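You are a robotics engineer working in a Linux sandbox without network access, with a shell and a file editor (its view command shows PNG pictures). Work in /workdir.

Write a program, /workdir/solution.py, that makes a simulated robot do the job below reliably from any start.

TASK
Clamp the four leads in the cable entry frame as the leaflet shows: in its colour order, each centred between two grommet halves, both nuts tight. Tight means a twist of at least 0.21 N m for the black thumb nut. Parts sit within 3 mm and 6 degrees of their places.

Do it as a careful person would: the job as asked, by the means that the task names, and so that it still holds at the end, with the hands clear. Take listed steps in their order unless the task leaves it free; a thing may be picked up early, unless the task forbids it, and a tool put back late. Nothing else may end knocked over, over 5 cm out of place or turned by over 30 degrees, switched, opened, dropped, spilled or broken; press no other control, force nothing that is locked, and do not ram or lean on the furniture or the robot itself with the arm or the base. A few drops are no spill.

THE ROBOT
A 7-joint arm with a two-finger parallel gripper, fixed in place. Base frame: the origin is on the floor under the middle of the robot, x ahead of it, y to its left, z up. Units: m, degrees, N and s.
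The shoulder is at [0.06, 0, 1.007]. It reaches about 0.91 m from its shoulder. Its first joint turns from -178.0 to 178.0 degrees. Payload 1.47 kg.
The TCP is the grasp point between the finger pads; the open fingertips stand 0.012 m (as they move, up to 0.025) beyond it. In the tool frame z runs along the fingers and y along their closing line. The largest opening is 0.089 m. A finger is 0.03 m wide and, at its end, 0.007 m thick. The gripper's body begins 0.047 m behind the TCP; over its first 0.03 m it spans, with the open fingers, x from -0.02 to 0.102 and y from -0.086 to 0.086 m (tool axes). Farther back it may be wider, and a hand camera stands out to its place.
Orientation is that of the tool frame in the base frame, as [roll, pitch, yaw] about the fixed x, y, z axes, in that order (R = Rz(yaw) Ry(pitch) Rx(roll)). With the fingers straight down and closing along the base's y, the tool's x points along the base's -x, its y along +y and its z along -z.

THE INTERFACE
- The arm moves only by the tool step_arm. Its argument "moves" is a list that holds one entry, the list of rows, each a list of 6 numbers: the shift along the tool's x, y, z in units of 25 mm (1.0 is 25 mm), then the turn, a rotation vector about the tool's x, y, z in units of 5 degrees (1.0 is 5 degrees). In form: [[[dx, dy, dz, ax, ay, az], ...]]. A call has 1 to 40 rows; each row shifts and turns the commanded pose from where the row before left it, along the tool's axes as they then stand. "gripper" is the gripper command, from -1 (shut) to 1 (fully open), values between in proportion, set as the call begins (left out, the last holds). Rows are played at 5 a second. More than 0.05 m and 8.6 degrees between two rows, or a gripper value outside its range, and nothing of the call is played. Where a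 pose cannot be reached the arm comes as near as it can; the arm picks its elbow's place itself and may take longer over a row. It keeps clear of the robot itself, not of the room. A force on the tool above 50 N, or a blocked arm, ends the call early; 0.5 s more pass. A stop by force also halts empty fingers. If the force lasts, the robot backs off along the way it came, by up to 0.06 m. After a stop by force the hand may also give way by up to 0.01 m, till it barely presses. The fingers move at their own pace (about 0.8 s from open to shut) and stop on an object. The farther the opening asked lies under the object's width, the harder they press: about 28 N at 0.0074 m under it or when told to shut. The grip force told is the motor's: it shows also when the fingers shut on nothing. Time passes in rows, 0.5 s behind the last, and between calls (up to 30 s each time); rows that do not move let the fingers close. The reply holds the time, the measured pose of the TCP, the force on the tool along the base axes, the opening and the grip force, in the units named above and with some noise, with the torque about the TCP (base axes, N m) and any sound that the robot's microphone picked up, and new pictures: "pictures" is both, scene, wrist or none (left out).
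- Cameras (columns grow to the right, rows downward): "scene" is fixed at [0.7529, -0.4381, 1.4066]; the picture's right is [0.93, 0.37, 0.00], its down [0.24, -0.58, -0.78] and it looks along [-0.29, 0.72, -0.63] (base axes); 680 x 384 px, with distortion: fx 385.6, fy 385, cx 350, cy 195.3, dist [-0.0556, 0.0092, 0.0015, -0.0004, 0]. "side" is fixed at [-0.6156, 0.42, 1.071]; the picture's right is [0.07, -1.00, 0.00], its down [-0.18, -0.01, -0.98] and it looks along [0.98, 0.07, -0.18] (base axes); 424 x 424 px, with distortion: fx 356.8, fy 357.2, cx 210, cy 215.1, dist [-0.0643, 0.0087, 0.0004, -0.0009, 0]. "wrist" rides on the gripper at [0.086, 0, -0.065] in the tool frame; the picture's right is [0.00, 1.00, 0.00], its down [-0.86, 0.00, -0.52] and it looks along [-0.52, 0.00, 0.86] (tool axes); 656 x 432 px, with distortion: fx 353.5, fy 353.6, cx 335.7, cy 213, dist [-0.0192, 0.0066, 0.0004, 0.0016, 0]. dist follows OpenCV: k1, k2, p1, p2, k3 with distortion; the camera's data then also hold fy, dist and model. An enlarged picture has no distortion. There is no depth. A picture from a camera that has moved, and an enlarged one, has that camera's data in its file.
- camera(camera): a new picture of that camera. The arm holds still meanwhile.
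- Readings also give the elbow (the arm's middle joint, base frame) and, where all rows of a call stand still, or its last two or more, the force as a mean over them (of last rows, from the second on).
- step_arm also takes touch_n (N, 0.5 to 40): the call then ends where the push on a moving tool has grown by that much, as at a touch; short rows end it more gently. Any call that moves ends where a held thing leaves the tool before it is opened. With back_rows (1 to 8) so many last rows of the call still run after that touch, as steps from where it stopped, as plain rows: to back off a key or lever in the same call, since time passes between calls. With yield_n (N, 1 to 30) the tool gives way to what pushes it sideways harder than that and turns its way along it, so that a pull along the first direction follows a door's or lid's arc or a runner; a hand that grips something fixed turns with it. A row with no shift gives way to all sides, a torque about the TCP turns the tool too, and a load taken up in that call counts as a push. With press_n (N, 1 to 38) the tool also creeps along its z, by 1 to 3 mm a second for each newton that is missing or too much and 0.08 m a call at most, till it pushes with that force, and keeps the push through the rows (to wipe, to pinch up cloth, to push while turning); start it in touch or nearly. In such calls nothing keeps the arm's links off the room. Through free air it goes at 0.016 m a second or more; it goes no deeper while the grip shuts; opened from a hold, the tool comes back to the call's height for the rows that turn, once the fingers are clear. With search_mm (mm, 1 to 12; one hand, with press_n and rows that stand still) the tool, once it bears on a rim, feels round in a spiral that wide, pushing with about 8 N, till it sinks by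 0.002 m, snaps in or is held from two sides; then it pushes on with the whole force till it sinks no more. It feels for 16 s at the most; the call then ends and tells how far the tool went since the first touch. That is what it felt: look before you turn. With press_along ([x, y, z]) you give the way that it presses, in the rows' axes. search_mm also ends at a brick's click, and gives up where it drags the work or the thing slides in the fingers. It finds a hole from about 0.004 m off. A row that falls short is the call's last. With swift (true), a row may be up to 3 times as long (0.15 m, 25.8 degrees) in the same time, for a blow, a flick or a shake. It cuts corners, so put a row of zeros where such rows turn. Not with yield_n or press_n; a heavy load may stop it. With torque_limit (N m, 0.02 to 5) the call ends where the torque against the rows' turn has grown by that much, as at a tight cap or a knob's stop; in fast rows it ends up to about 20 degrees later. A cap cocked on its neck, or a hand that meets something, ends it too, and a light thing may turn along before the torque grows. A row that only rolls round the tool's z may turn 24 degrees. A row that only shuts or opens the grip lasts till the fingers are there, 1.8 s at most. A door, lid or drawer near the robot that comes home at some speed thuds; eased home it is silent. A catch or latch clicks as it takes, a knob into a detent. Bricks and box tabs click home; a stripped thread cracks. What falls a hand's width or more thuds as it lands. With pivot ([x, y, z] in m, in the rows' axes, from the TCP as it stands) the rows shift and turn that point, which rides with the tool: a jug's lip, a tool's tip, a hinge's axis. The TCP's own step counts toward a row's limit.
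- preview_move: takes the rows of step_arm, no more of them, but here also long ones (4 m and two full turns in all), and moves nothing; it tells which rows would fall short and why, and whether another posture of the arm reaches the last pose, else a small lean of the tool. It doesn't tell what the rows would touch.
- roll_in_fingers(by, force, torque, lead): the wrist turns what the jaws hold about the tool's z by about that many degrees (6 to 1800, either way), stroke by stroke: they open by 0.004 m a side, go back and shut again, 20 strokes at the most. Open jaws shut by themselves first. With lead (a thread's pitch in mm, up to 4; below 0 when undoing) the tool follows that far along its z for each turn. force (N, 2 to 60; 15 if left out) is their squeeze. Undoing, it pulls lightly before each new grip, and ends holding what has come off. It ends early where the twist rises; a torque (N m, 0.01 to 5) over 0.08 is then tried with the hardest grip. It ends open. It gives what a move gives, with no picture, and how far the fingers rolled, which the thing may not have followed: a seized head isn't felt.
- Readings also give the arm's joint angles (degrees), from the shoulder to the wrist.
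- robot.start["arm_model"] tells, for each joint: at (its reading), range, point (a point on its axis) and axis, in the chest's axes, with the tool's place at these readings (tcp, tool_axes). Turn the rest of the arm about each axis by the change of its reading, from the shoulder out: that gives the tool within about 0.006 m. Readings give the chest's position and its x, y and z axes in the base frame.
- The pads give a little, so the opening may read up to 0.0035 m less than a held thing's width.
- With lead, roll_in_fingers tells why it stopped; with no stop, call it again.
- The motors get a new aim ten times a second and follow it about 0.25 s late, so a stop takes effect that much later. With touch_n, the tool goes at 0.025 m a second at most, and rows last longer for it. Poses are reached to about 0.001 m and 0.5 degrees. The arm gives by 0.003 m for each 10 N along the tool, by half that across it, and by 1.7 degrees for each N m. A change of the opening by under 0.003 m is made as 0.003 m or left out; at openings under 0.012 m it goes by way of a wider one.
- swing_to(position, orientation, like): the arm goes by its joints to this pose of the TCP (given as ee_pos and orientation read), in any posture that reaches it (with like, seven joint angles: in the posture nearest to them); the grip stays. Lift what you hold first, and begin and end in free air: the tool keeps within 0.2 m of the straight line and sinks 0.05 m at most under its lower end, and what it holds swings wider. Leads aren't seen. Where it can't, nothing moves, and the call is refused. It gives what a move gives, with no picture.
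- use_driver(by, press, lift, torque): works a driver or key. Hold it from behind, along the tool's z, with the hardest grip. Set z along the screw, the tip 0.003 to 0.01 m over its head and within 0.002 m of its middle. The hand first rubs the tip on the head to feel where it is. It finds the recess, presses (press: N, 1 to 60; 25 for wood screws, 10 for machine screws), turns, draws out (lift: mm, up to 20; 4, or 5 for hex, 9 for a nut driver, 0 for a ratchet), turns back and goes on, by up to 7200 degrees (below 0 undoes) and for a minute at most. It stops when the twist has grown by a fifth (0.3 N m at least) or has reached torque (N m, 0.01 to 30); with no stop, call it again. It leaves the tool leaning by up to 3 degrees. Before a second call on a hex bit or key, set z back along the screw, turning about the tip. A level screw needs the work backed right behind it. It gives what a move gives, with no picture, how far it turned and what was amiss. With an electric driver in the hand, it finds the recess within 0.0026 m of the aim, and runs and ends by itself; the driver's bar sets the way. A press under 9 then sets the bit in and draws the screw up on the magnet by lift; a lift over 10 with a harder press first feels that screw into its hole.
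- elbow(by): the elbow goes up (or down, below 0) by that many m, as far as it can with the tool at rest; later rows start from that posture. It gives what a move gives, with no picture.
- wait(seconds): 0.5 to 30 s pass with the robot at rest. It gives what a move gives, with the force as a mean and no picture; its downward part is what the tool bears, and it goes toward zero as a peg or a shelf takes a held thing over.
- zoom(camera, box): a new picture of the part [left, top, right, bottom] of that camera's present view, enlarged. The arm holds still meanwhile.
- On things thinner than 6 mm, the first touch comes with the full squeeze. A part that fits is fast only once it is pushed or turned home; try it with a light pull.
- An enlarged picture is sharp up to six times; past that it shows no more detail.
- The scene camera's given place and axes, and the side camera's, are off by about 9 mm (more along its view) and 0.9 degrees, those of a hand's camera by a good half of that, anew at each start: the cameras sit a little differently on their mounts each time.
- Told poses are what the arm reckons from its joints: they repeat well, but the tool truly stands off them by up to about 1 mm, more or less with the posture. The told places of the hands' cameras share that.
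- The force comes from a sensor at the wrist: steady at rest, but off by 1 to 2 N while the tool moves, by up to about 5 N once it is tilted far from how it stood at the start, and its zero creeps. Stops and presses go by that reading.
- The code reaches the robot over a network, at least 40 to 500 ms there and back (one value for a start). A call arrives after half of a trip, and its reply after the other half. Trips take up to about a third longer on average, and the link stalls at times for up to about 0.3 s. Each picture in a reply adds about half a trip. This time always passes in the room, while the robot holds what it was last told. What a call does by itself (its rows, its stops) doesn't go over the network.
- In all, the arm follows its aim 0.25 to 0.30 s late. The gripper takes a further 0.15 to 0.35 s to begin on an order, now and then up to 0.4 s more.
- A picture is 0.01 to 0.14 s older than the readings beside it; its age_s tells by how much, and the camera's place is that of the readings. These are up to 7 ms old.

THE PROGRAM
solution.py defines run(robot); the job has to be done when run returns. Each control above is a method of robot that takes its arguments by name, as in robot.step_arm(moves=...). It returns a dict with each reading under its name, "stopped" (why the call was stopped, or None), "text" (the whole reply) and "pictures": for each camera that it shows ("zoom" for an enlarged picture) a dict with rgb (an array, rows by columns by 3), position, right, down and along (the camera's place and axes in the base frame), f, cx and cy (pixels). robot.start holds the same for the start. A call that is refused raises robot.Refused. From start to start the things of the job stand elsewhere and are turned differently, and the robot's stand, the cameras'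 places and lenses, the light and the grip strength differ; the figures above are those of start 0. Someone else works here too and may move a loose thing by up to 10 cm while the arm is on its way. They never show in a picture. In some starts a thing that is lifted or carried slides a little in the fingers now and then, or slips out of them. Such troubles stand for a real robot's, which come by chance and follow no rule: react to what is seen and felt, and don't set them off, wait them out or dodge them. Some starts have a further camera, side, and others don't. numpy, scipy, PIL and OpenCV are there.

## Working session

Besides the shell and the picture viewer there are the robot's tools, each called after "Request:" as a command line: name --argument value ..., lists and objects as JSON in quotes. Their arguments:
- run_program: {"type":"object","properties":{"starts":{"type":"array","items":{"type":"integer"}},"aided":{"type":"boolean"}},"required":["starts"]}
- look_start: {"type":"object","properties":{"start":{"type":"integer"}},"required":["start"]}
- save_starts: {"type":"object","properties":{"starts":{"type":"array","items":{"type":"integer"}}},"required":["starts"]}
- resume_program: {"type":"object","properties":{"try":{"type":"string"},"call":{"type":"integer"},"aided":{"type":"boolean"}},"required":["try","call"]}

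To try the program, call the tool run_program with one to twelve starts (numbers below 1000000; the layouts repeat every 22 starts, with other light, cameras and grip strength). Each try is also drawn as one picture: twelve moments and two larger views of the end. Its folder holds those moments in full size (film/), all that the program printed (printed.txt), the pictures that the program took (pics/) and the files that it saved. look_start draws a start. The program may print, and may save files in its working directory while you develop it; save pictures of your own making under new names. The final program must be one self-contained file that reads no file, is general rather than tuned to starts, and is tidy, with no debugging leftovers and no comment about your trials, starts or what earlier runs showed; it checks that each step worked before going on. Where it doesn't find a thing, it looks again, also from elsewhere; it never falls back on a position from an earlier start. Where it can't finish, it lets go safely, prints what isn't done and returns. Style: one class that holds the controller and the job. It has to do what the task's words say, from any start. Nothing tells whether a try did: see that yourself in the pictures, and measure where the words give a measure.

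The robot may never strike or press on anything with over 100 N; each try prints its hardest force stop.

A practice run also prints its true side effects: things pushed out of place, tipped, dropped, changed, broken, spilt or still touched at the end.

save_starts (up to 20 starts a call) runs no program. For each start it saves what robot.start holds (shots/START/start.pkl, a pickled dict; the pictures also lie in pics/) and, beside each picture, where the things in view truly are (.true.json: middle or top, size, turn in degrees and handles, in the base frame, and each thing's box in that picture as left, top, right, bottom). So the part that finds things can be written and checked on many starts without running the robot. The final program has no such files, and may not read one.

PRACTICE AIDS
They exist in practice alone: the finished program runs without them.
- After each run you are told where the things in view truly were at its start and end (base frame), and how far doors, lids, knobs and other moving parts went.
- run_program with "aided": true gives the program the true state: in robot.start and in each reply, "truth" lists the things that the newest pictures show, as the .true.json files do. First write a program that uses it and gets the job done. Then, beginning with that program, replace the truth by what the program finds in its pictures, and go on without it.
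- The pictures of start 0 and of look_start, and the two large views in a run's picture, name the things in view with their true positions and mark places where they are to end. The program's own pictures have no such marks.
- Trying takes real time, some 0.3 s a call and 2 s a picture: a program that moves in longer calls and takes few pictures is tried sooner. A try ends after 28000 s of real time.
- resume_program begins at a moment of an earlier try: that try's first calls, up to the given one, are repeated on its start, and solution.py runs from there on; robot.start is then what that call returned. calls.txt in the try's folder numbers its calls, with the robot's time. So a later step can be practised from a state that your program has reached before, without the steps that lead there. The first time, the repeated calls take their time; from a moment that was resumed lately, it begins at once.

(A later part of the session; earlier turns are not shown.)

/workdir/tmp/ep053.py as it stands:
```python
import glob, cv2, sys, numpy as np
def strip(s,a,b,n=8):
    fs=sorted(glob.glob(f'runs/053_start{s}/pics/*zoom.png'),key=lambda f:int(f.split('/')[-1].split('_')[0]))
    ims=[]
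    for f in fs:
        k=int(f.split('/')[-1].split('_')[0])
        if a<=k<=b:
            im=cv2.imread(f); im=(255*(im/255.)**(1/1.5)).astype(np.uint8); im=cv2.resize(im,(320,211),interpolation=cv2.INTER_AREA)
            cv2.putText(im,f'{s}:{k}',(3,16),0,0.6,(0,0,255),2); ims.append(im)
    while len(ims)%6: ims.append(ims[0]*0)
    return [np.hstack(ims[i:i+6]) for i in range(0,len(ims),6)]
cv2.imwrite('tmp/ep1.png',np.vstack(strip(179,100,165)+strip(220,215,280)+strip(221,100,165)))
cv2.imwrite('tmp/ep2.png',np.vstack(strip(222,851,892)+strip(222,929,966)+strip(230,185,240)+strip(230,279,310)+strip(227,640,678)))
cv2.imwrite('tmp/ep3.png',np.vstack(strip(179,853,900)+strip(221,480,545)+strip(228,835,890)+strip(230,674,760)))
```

View /workdir/tmp/ep1.png

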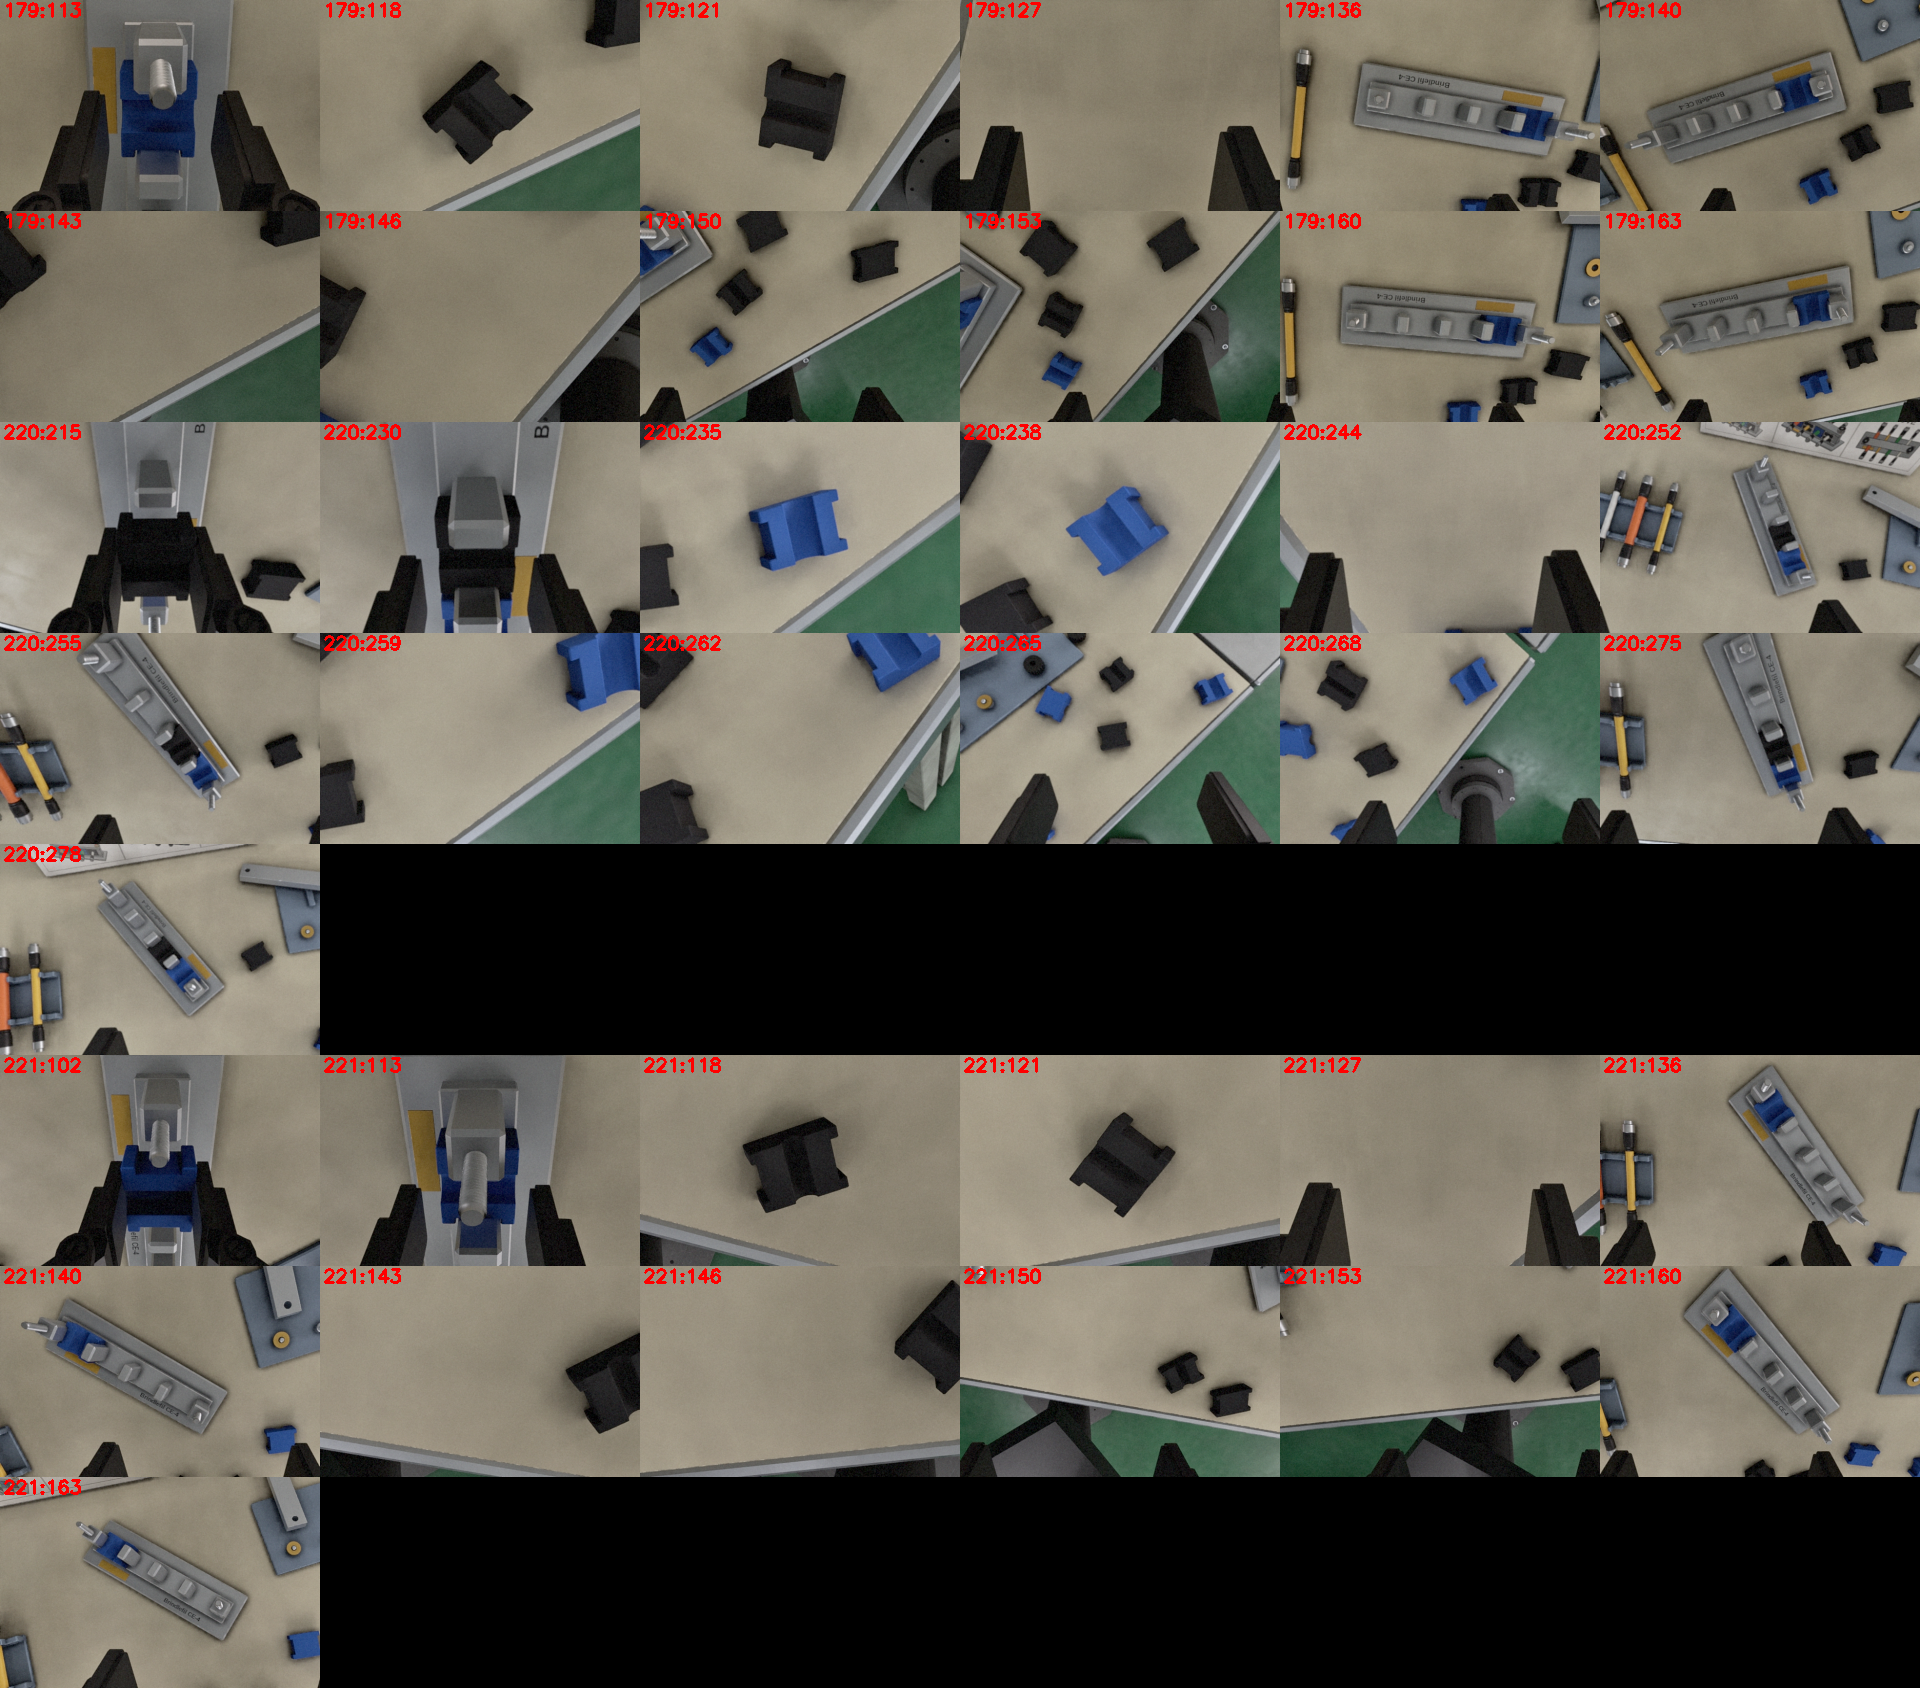

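View /workdir/tmp/ep2.png

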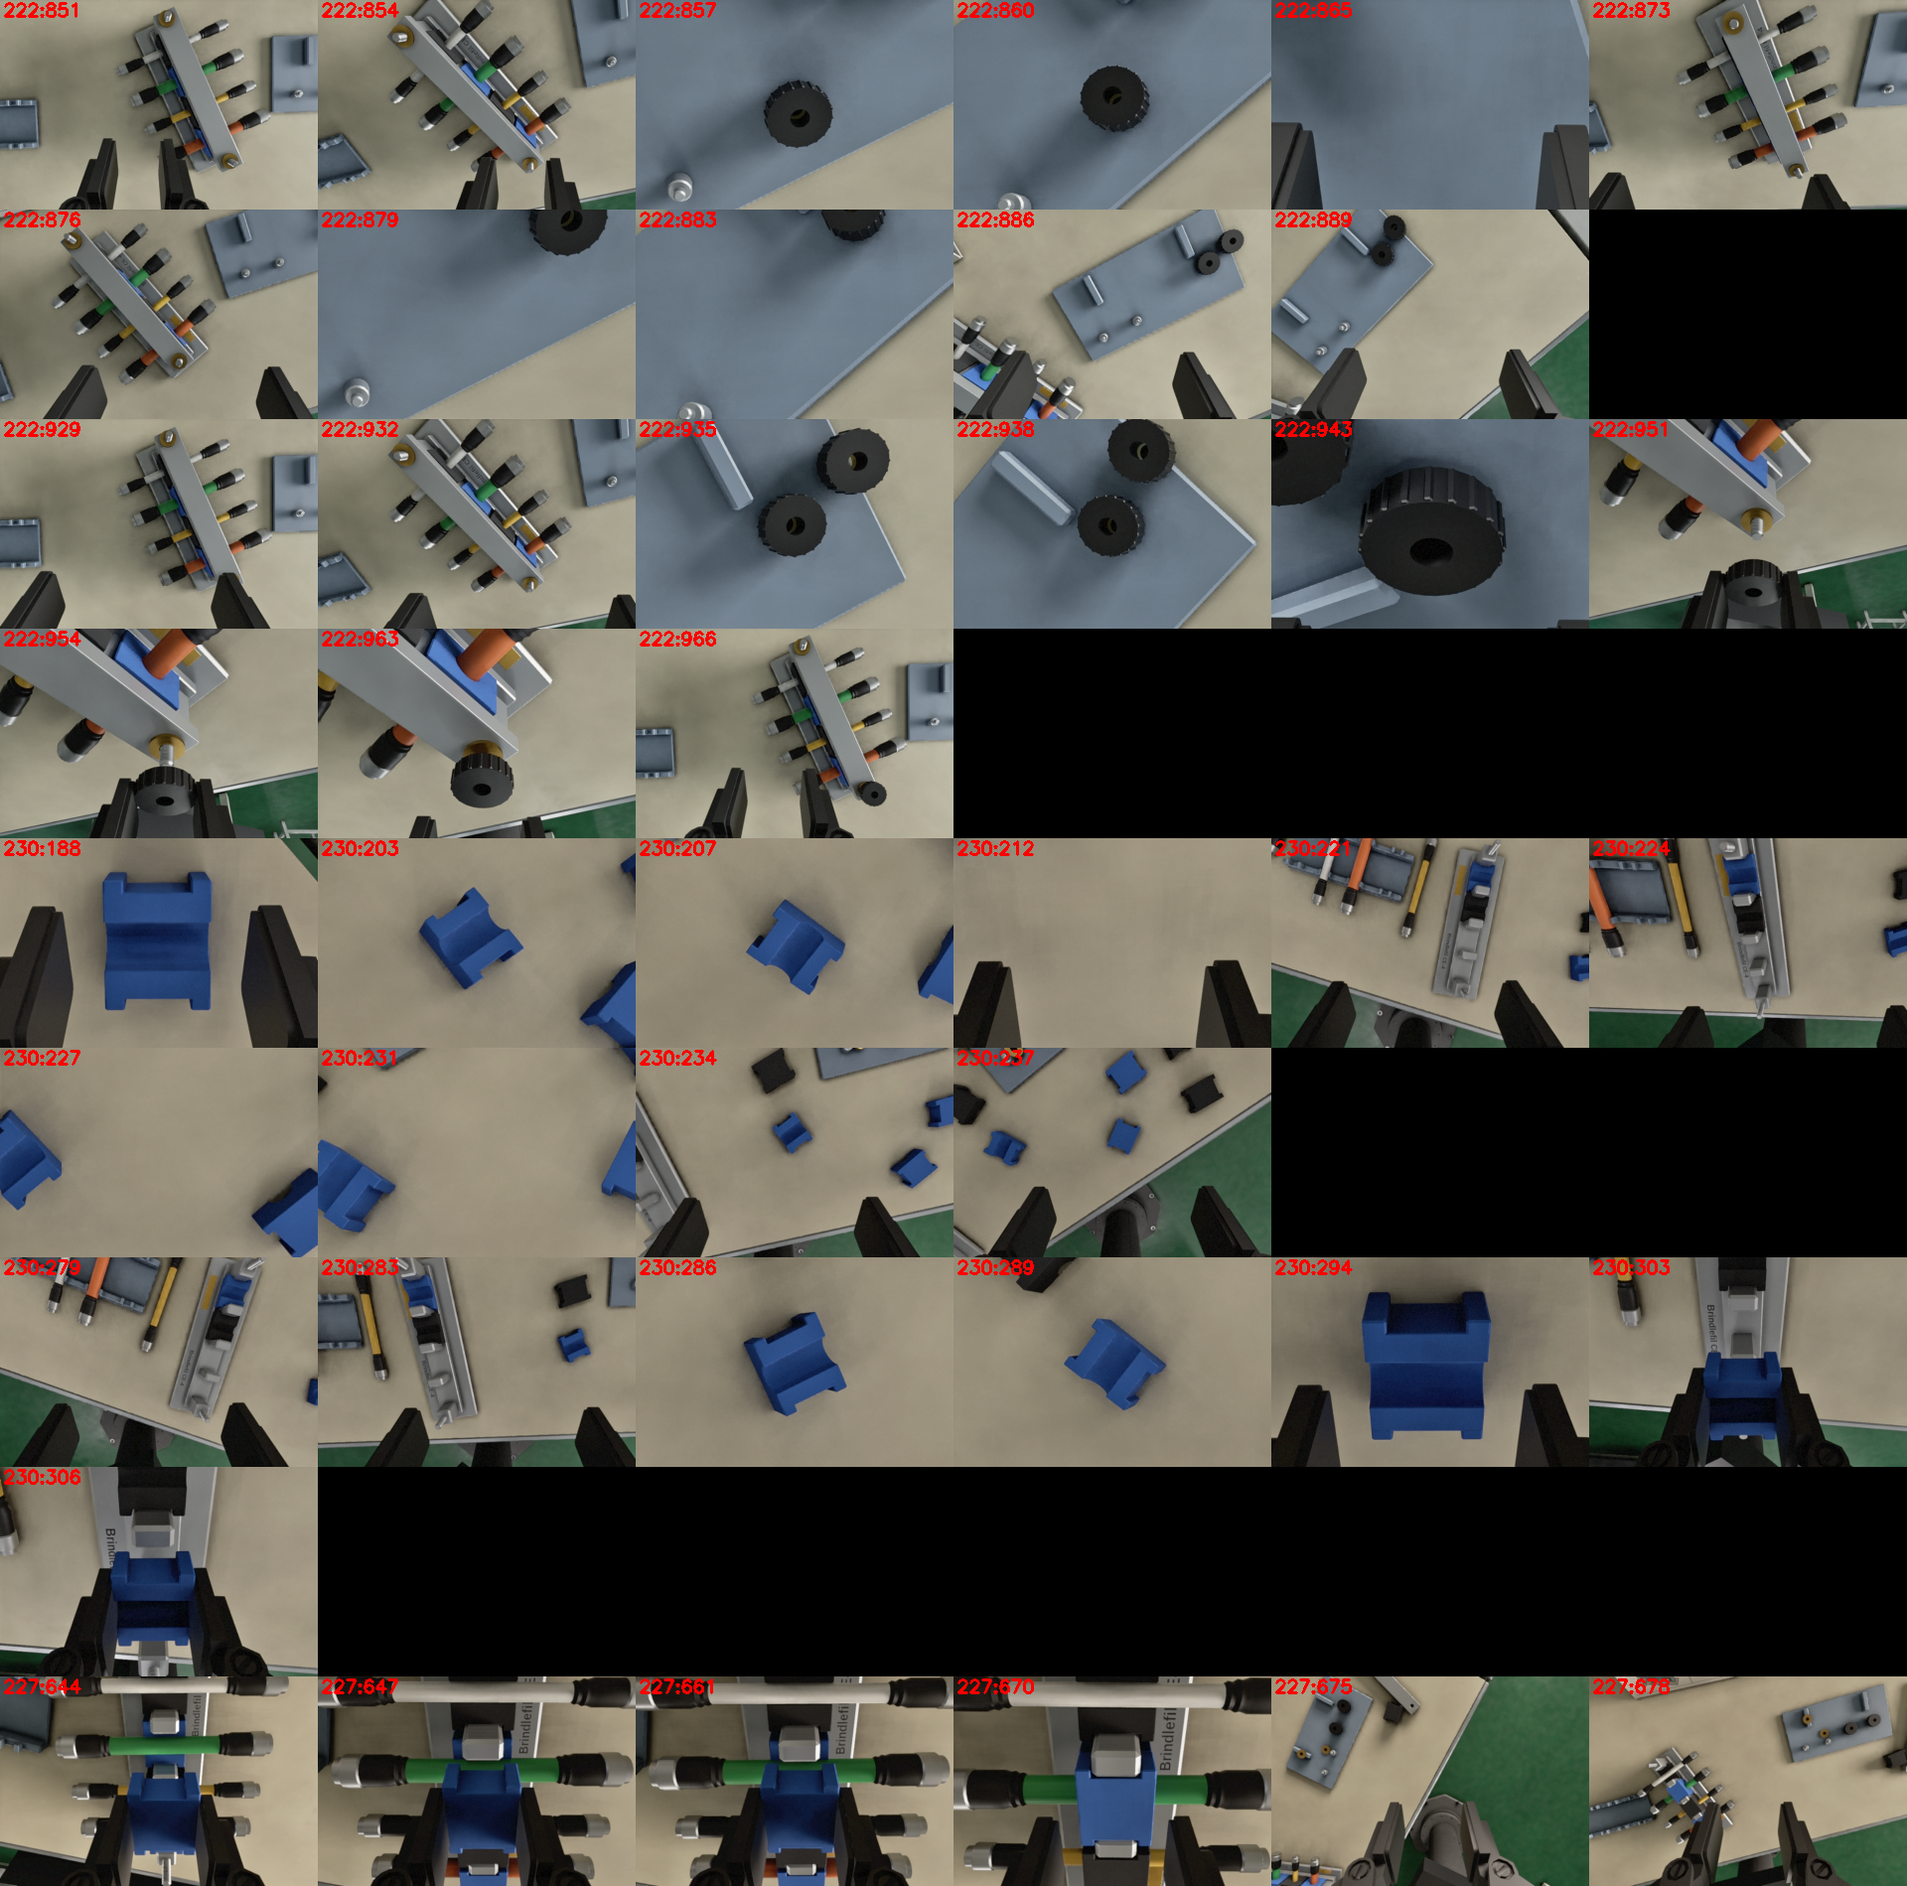

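View /workdir/tmp/ep3.png

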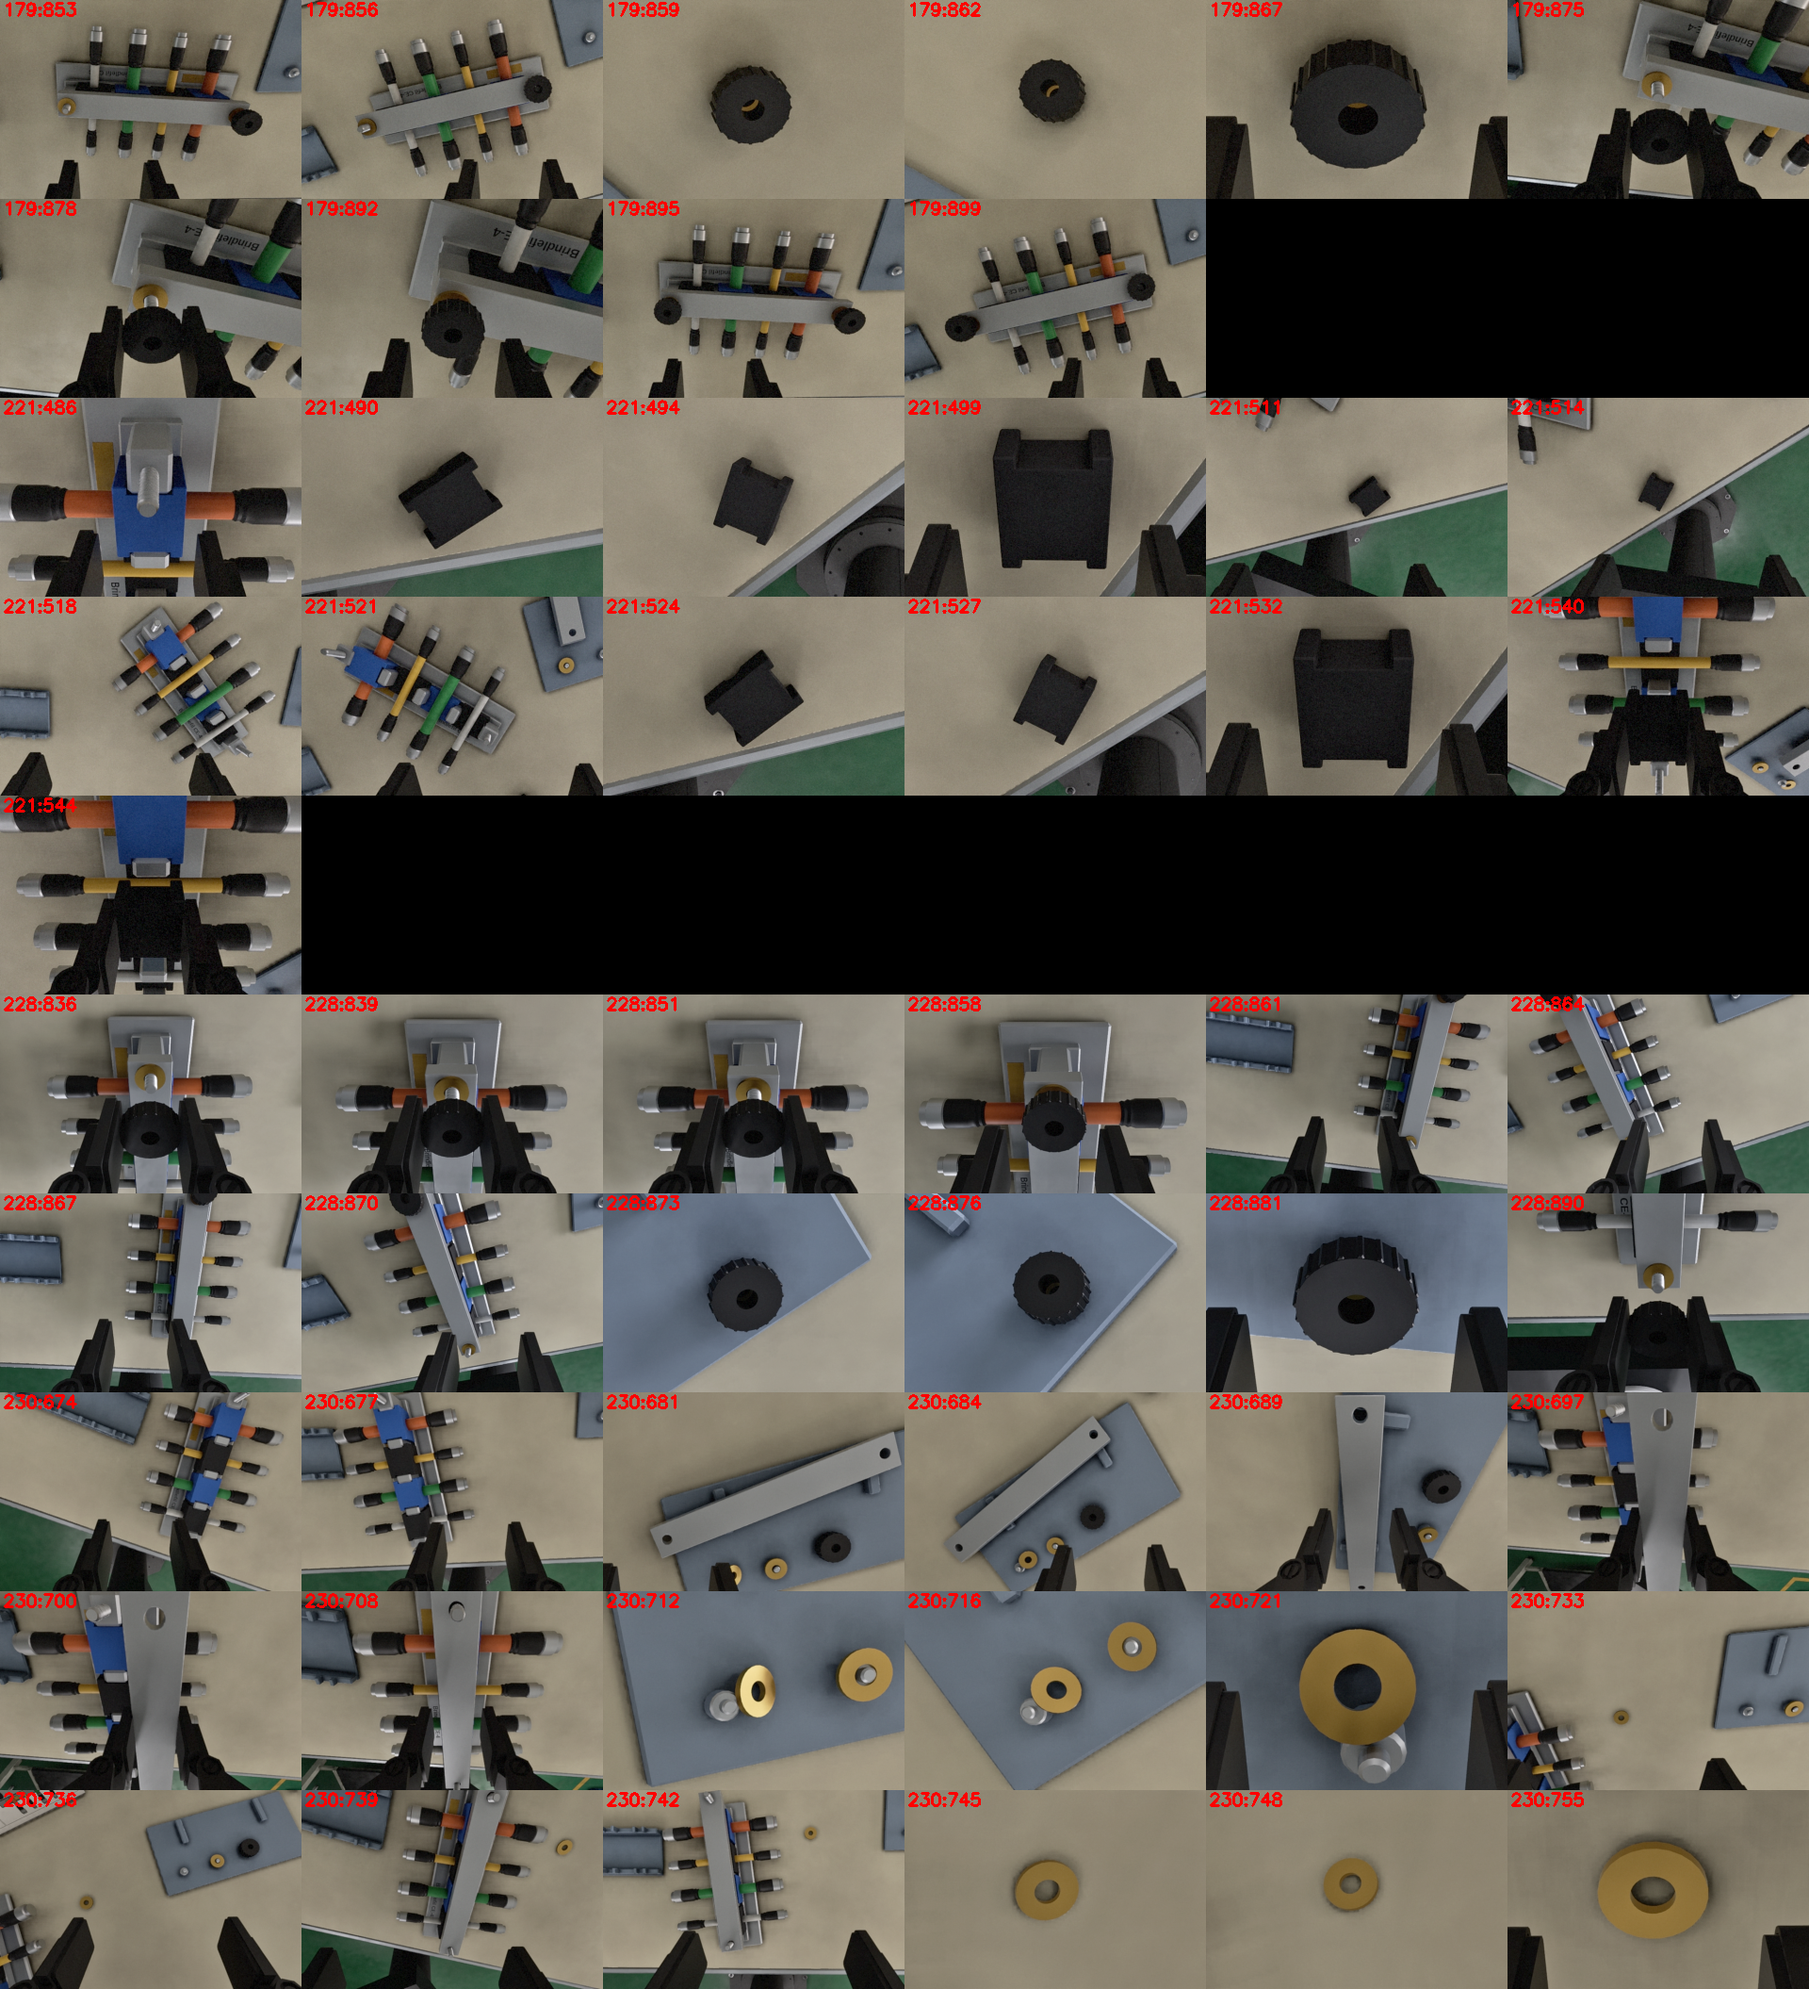

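```bash
cd /workdir && cat >> tmp/ep053.py <<'E'
cv2.imwrite('tmp/ep4.png',np.vstack(strip(220,840,960)+strip(221,655,850)))
E
python3 tmp/ep053.py
```

```text
(no output)
```

View /workdir/tmp/ep4.png

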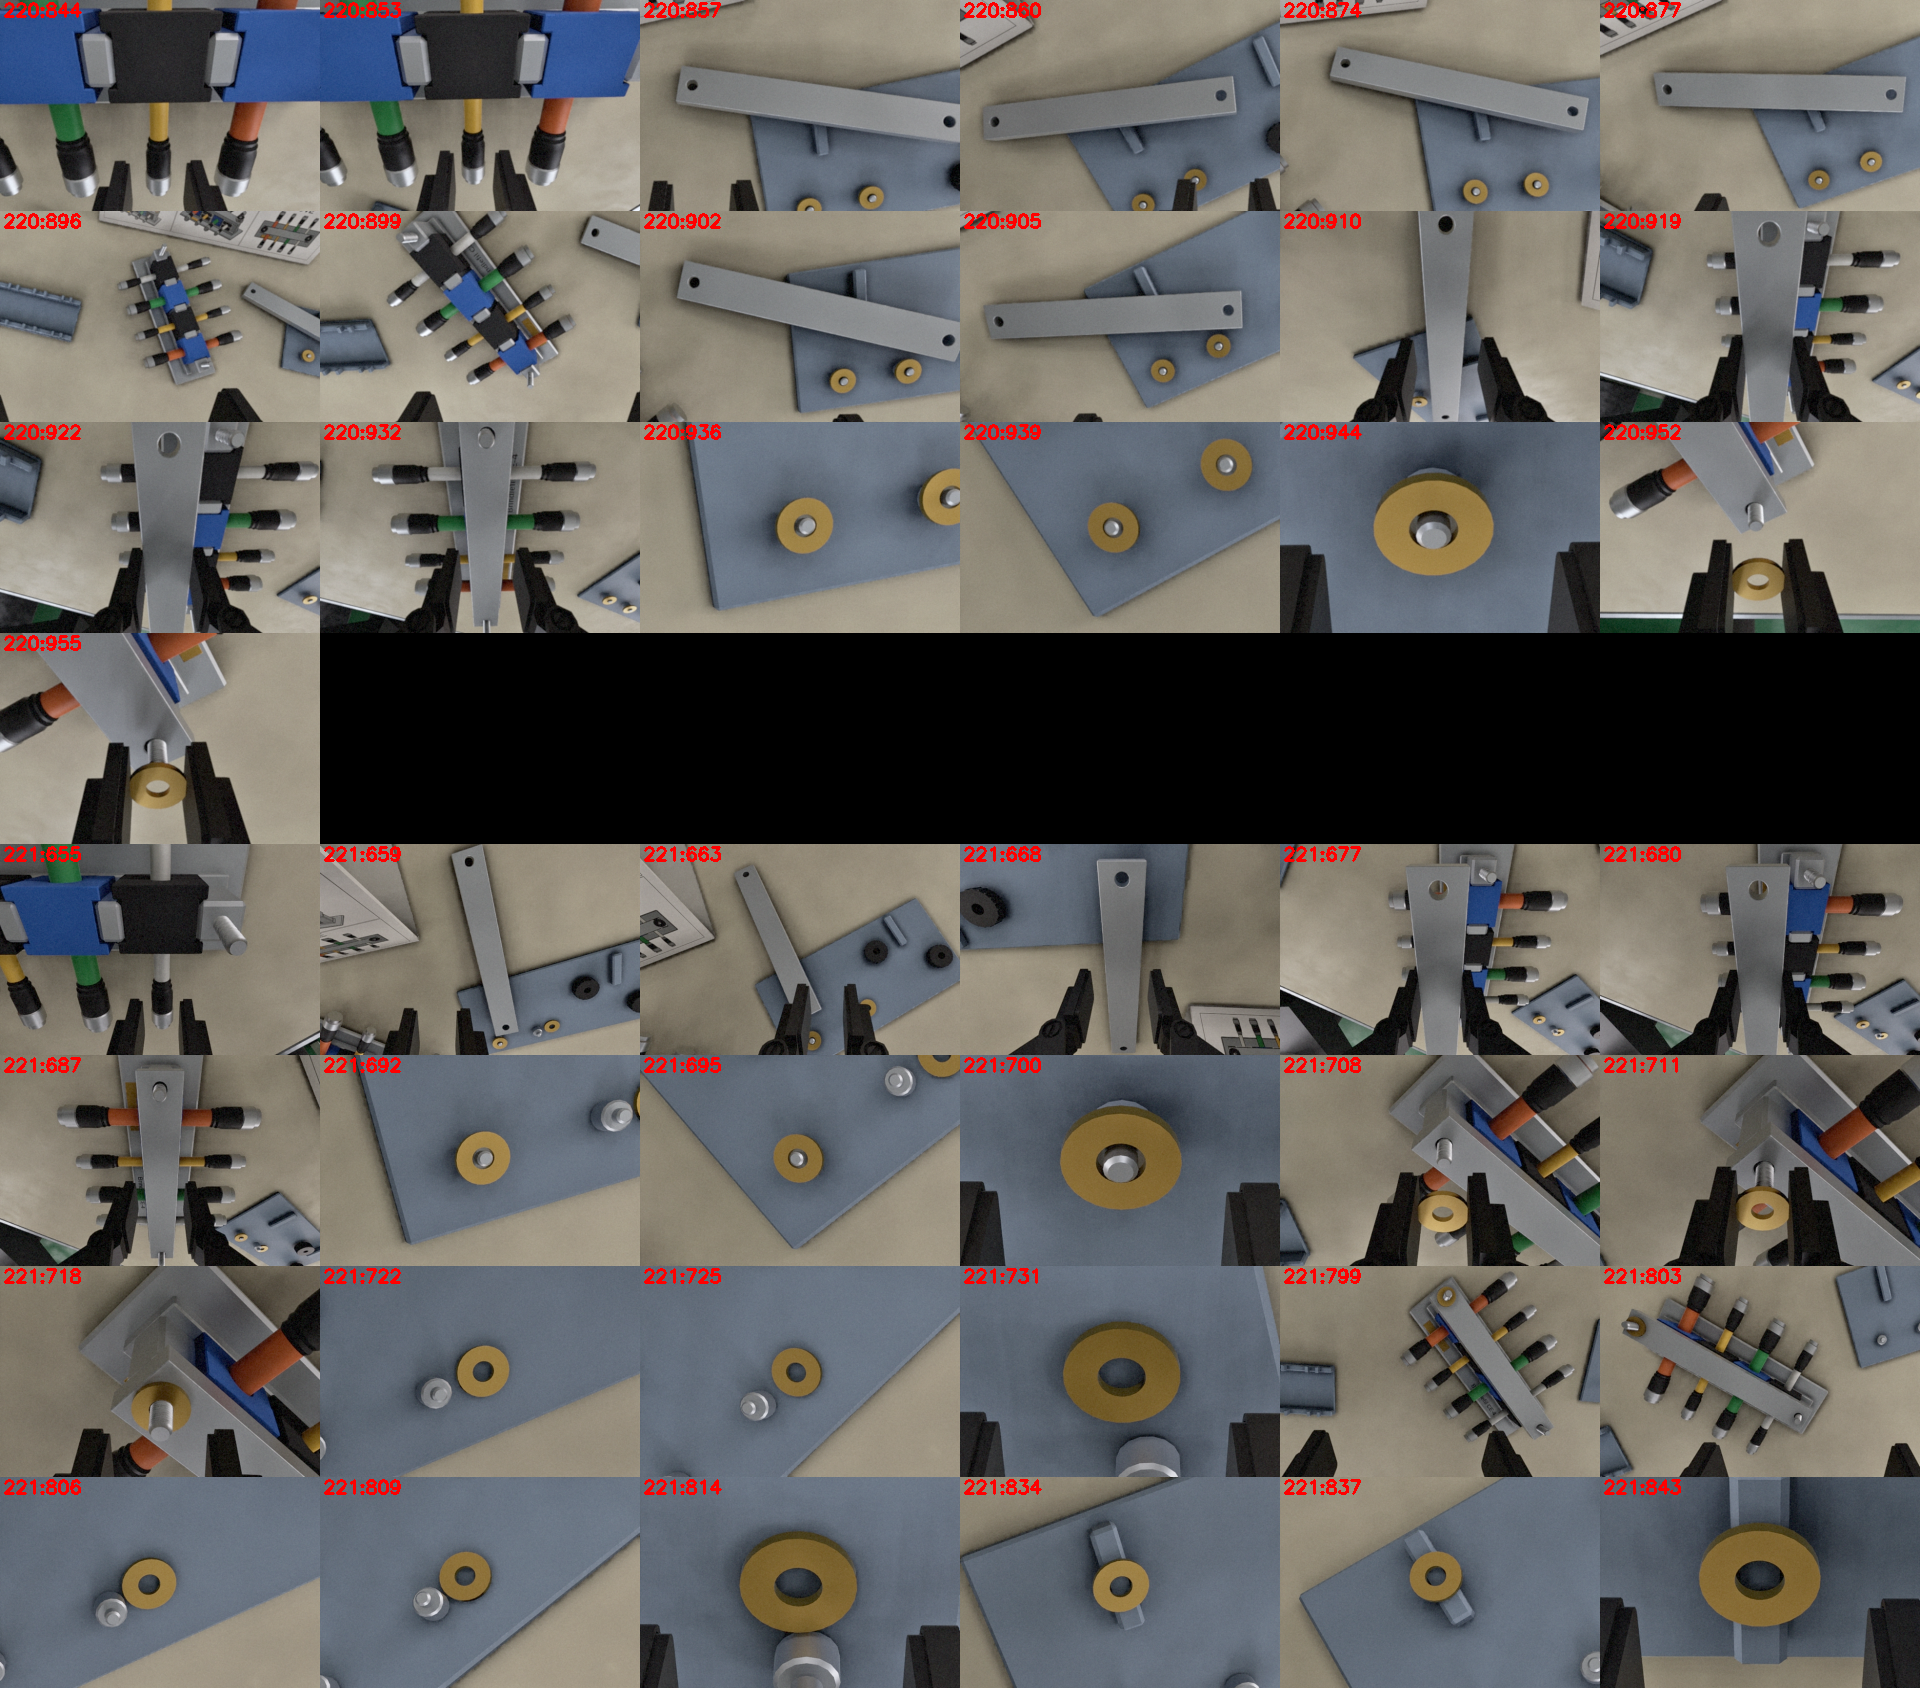

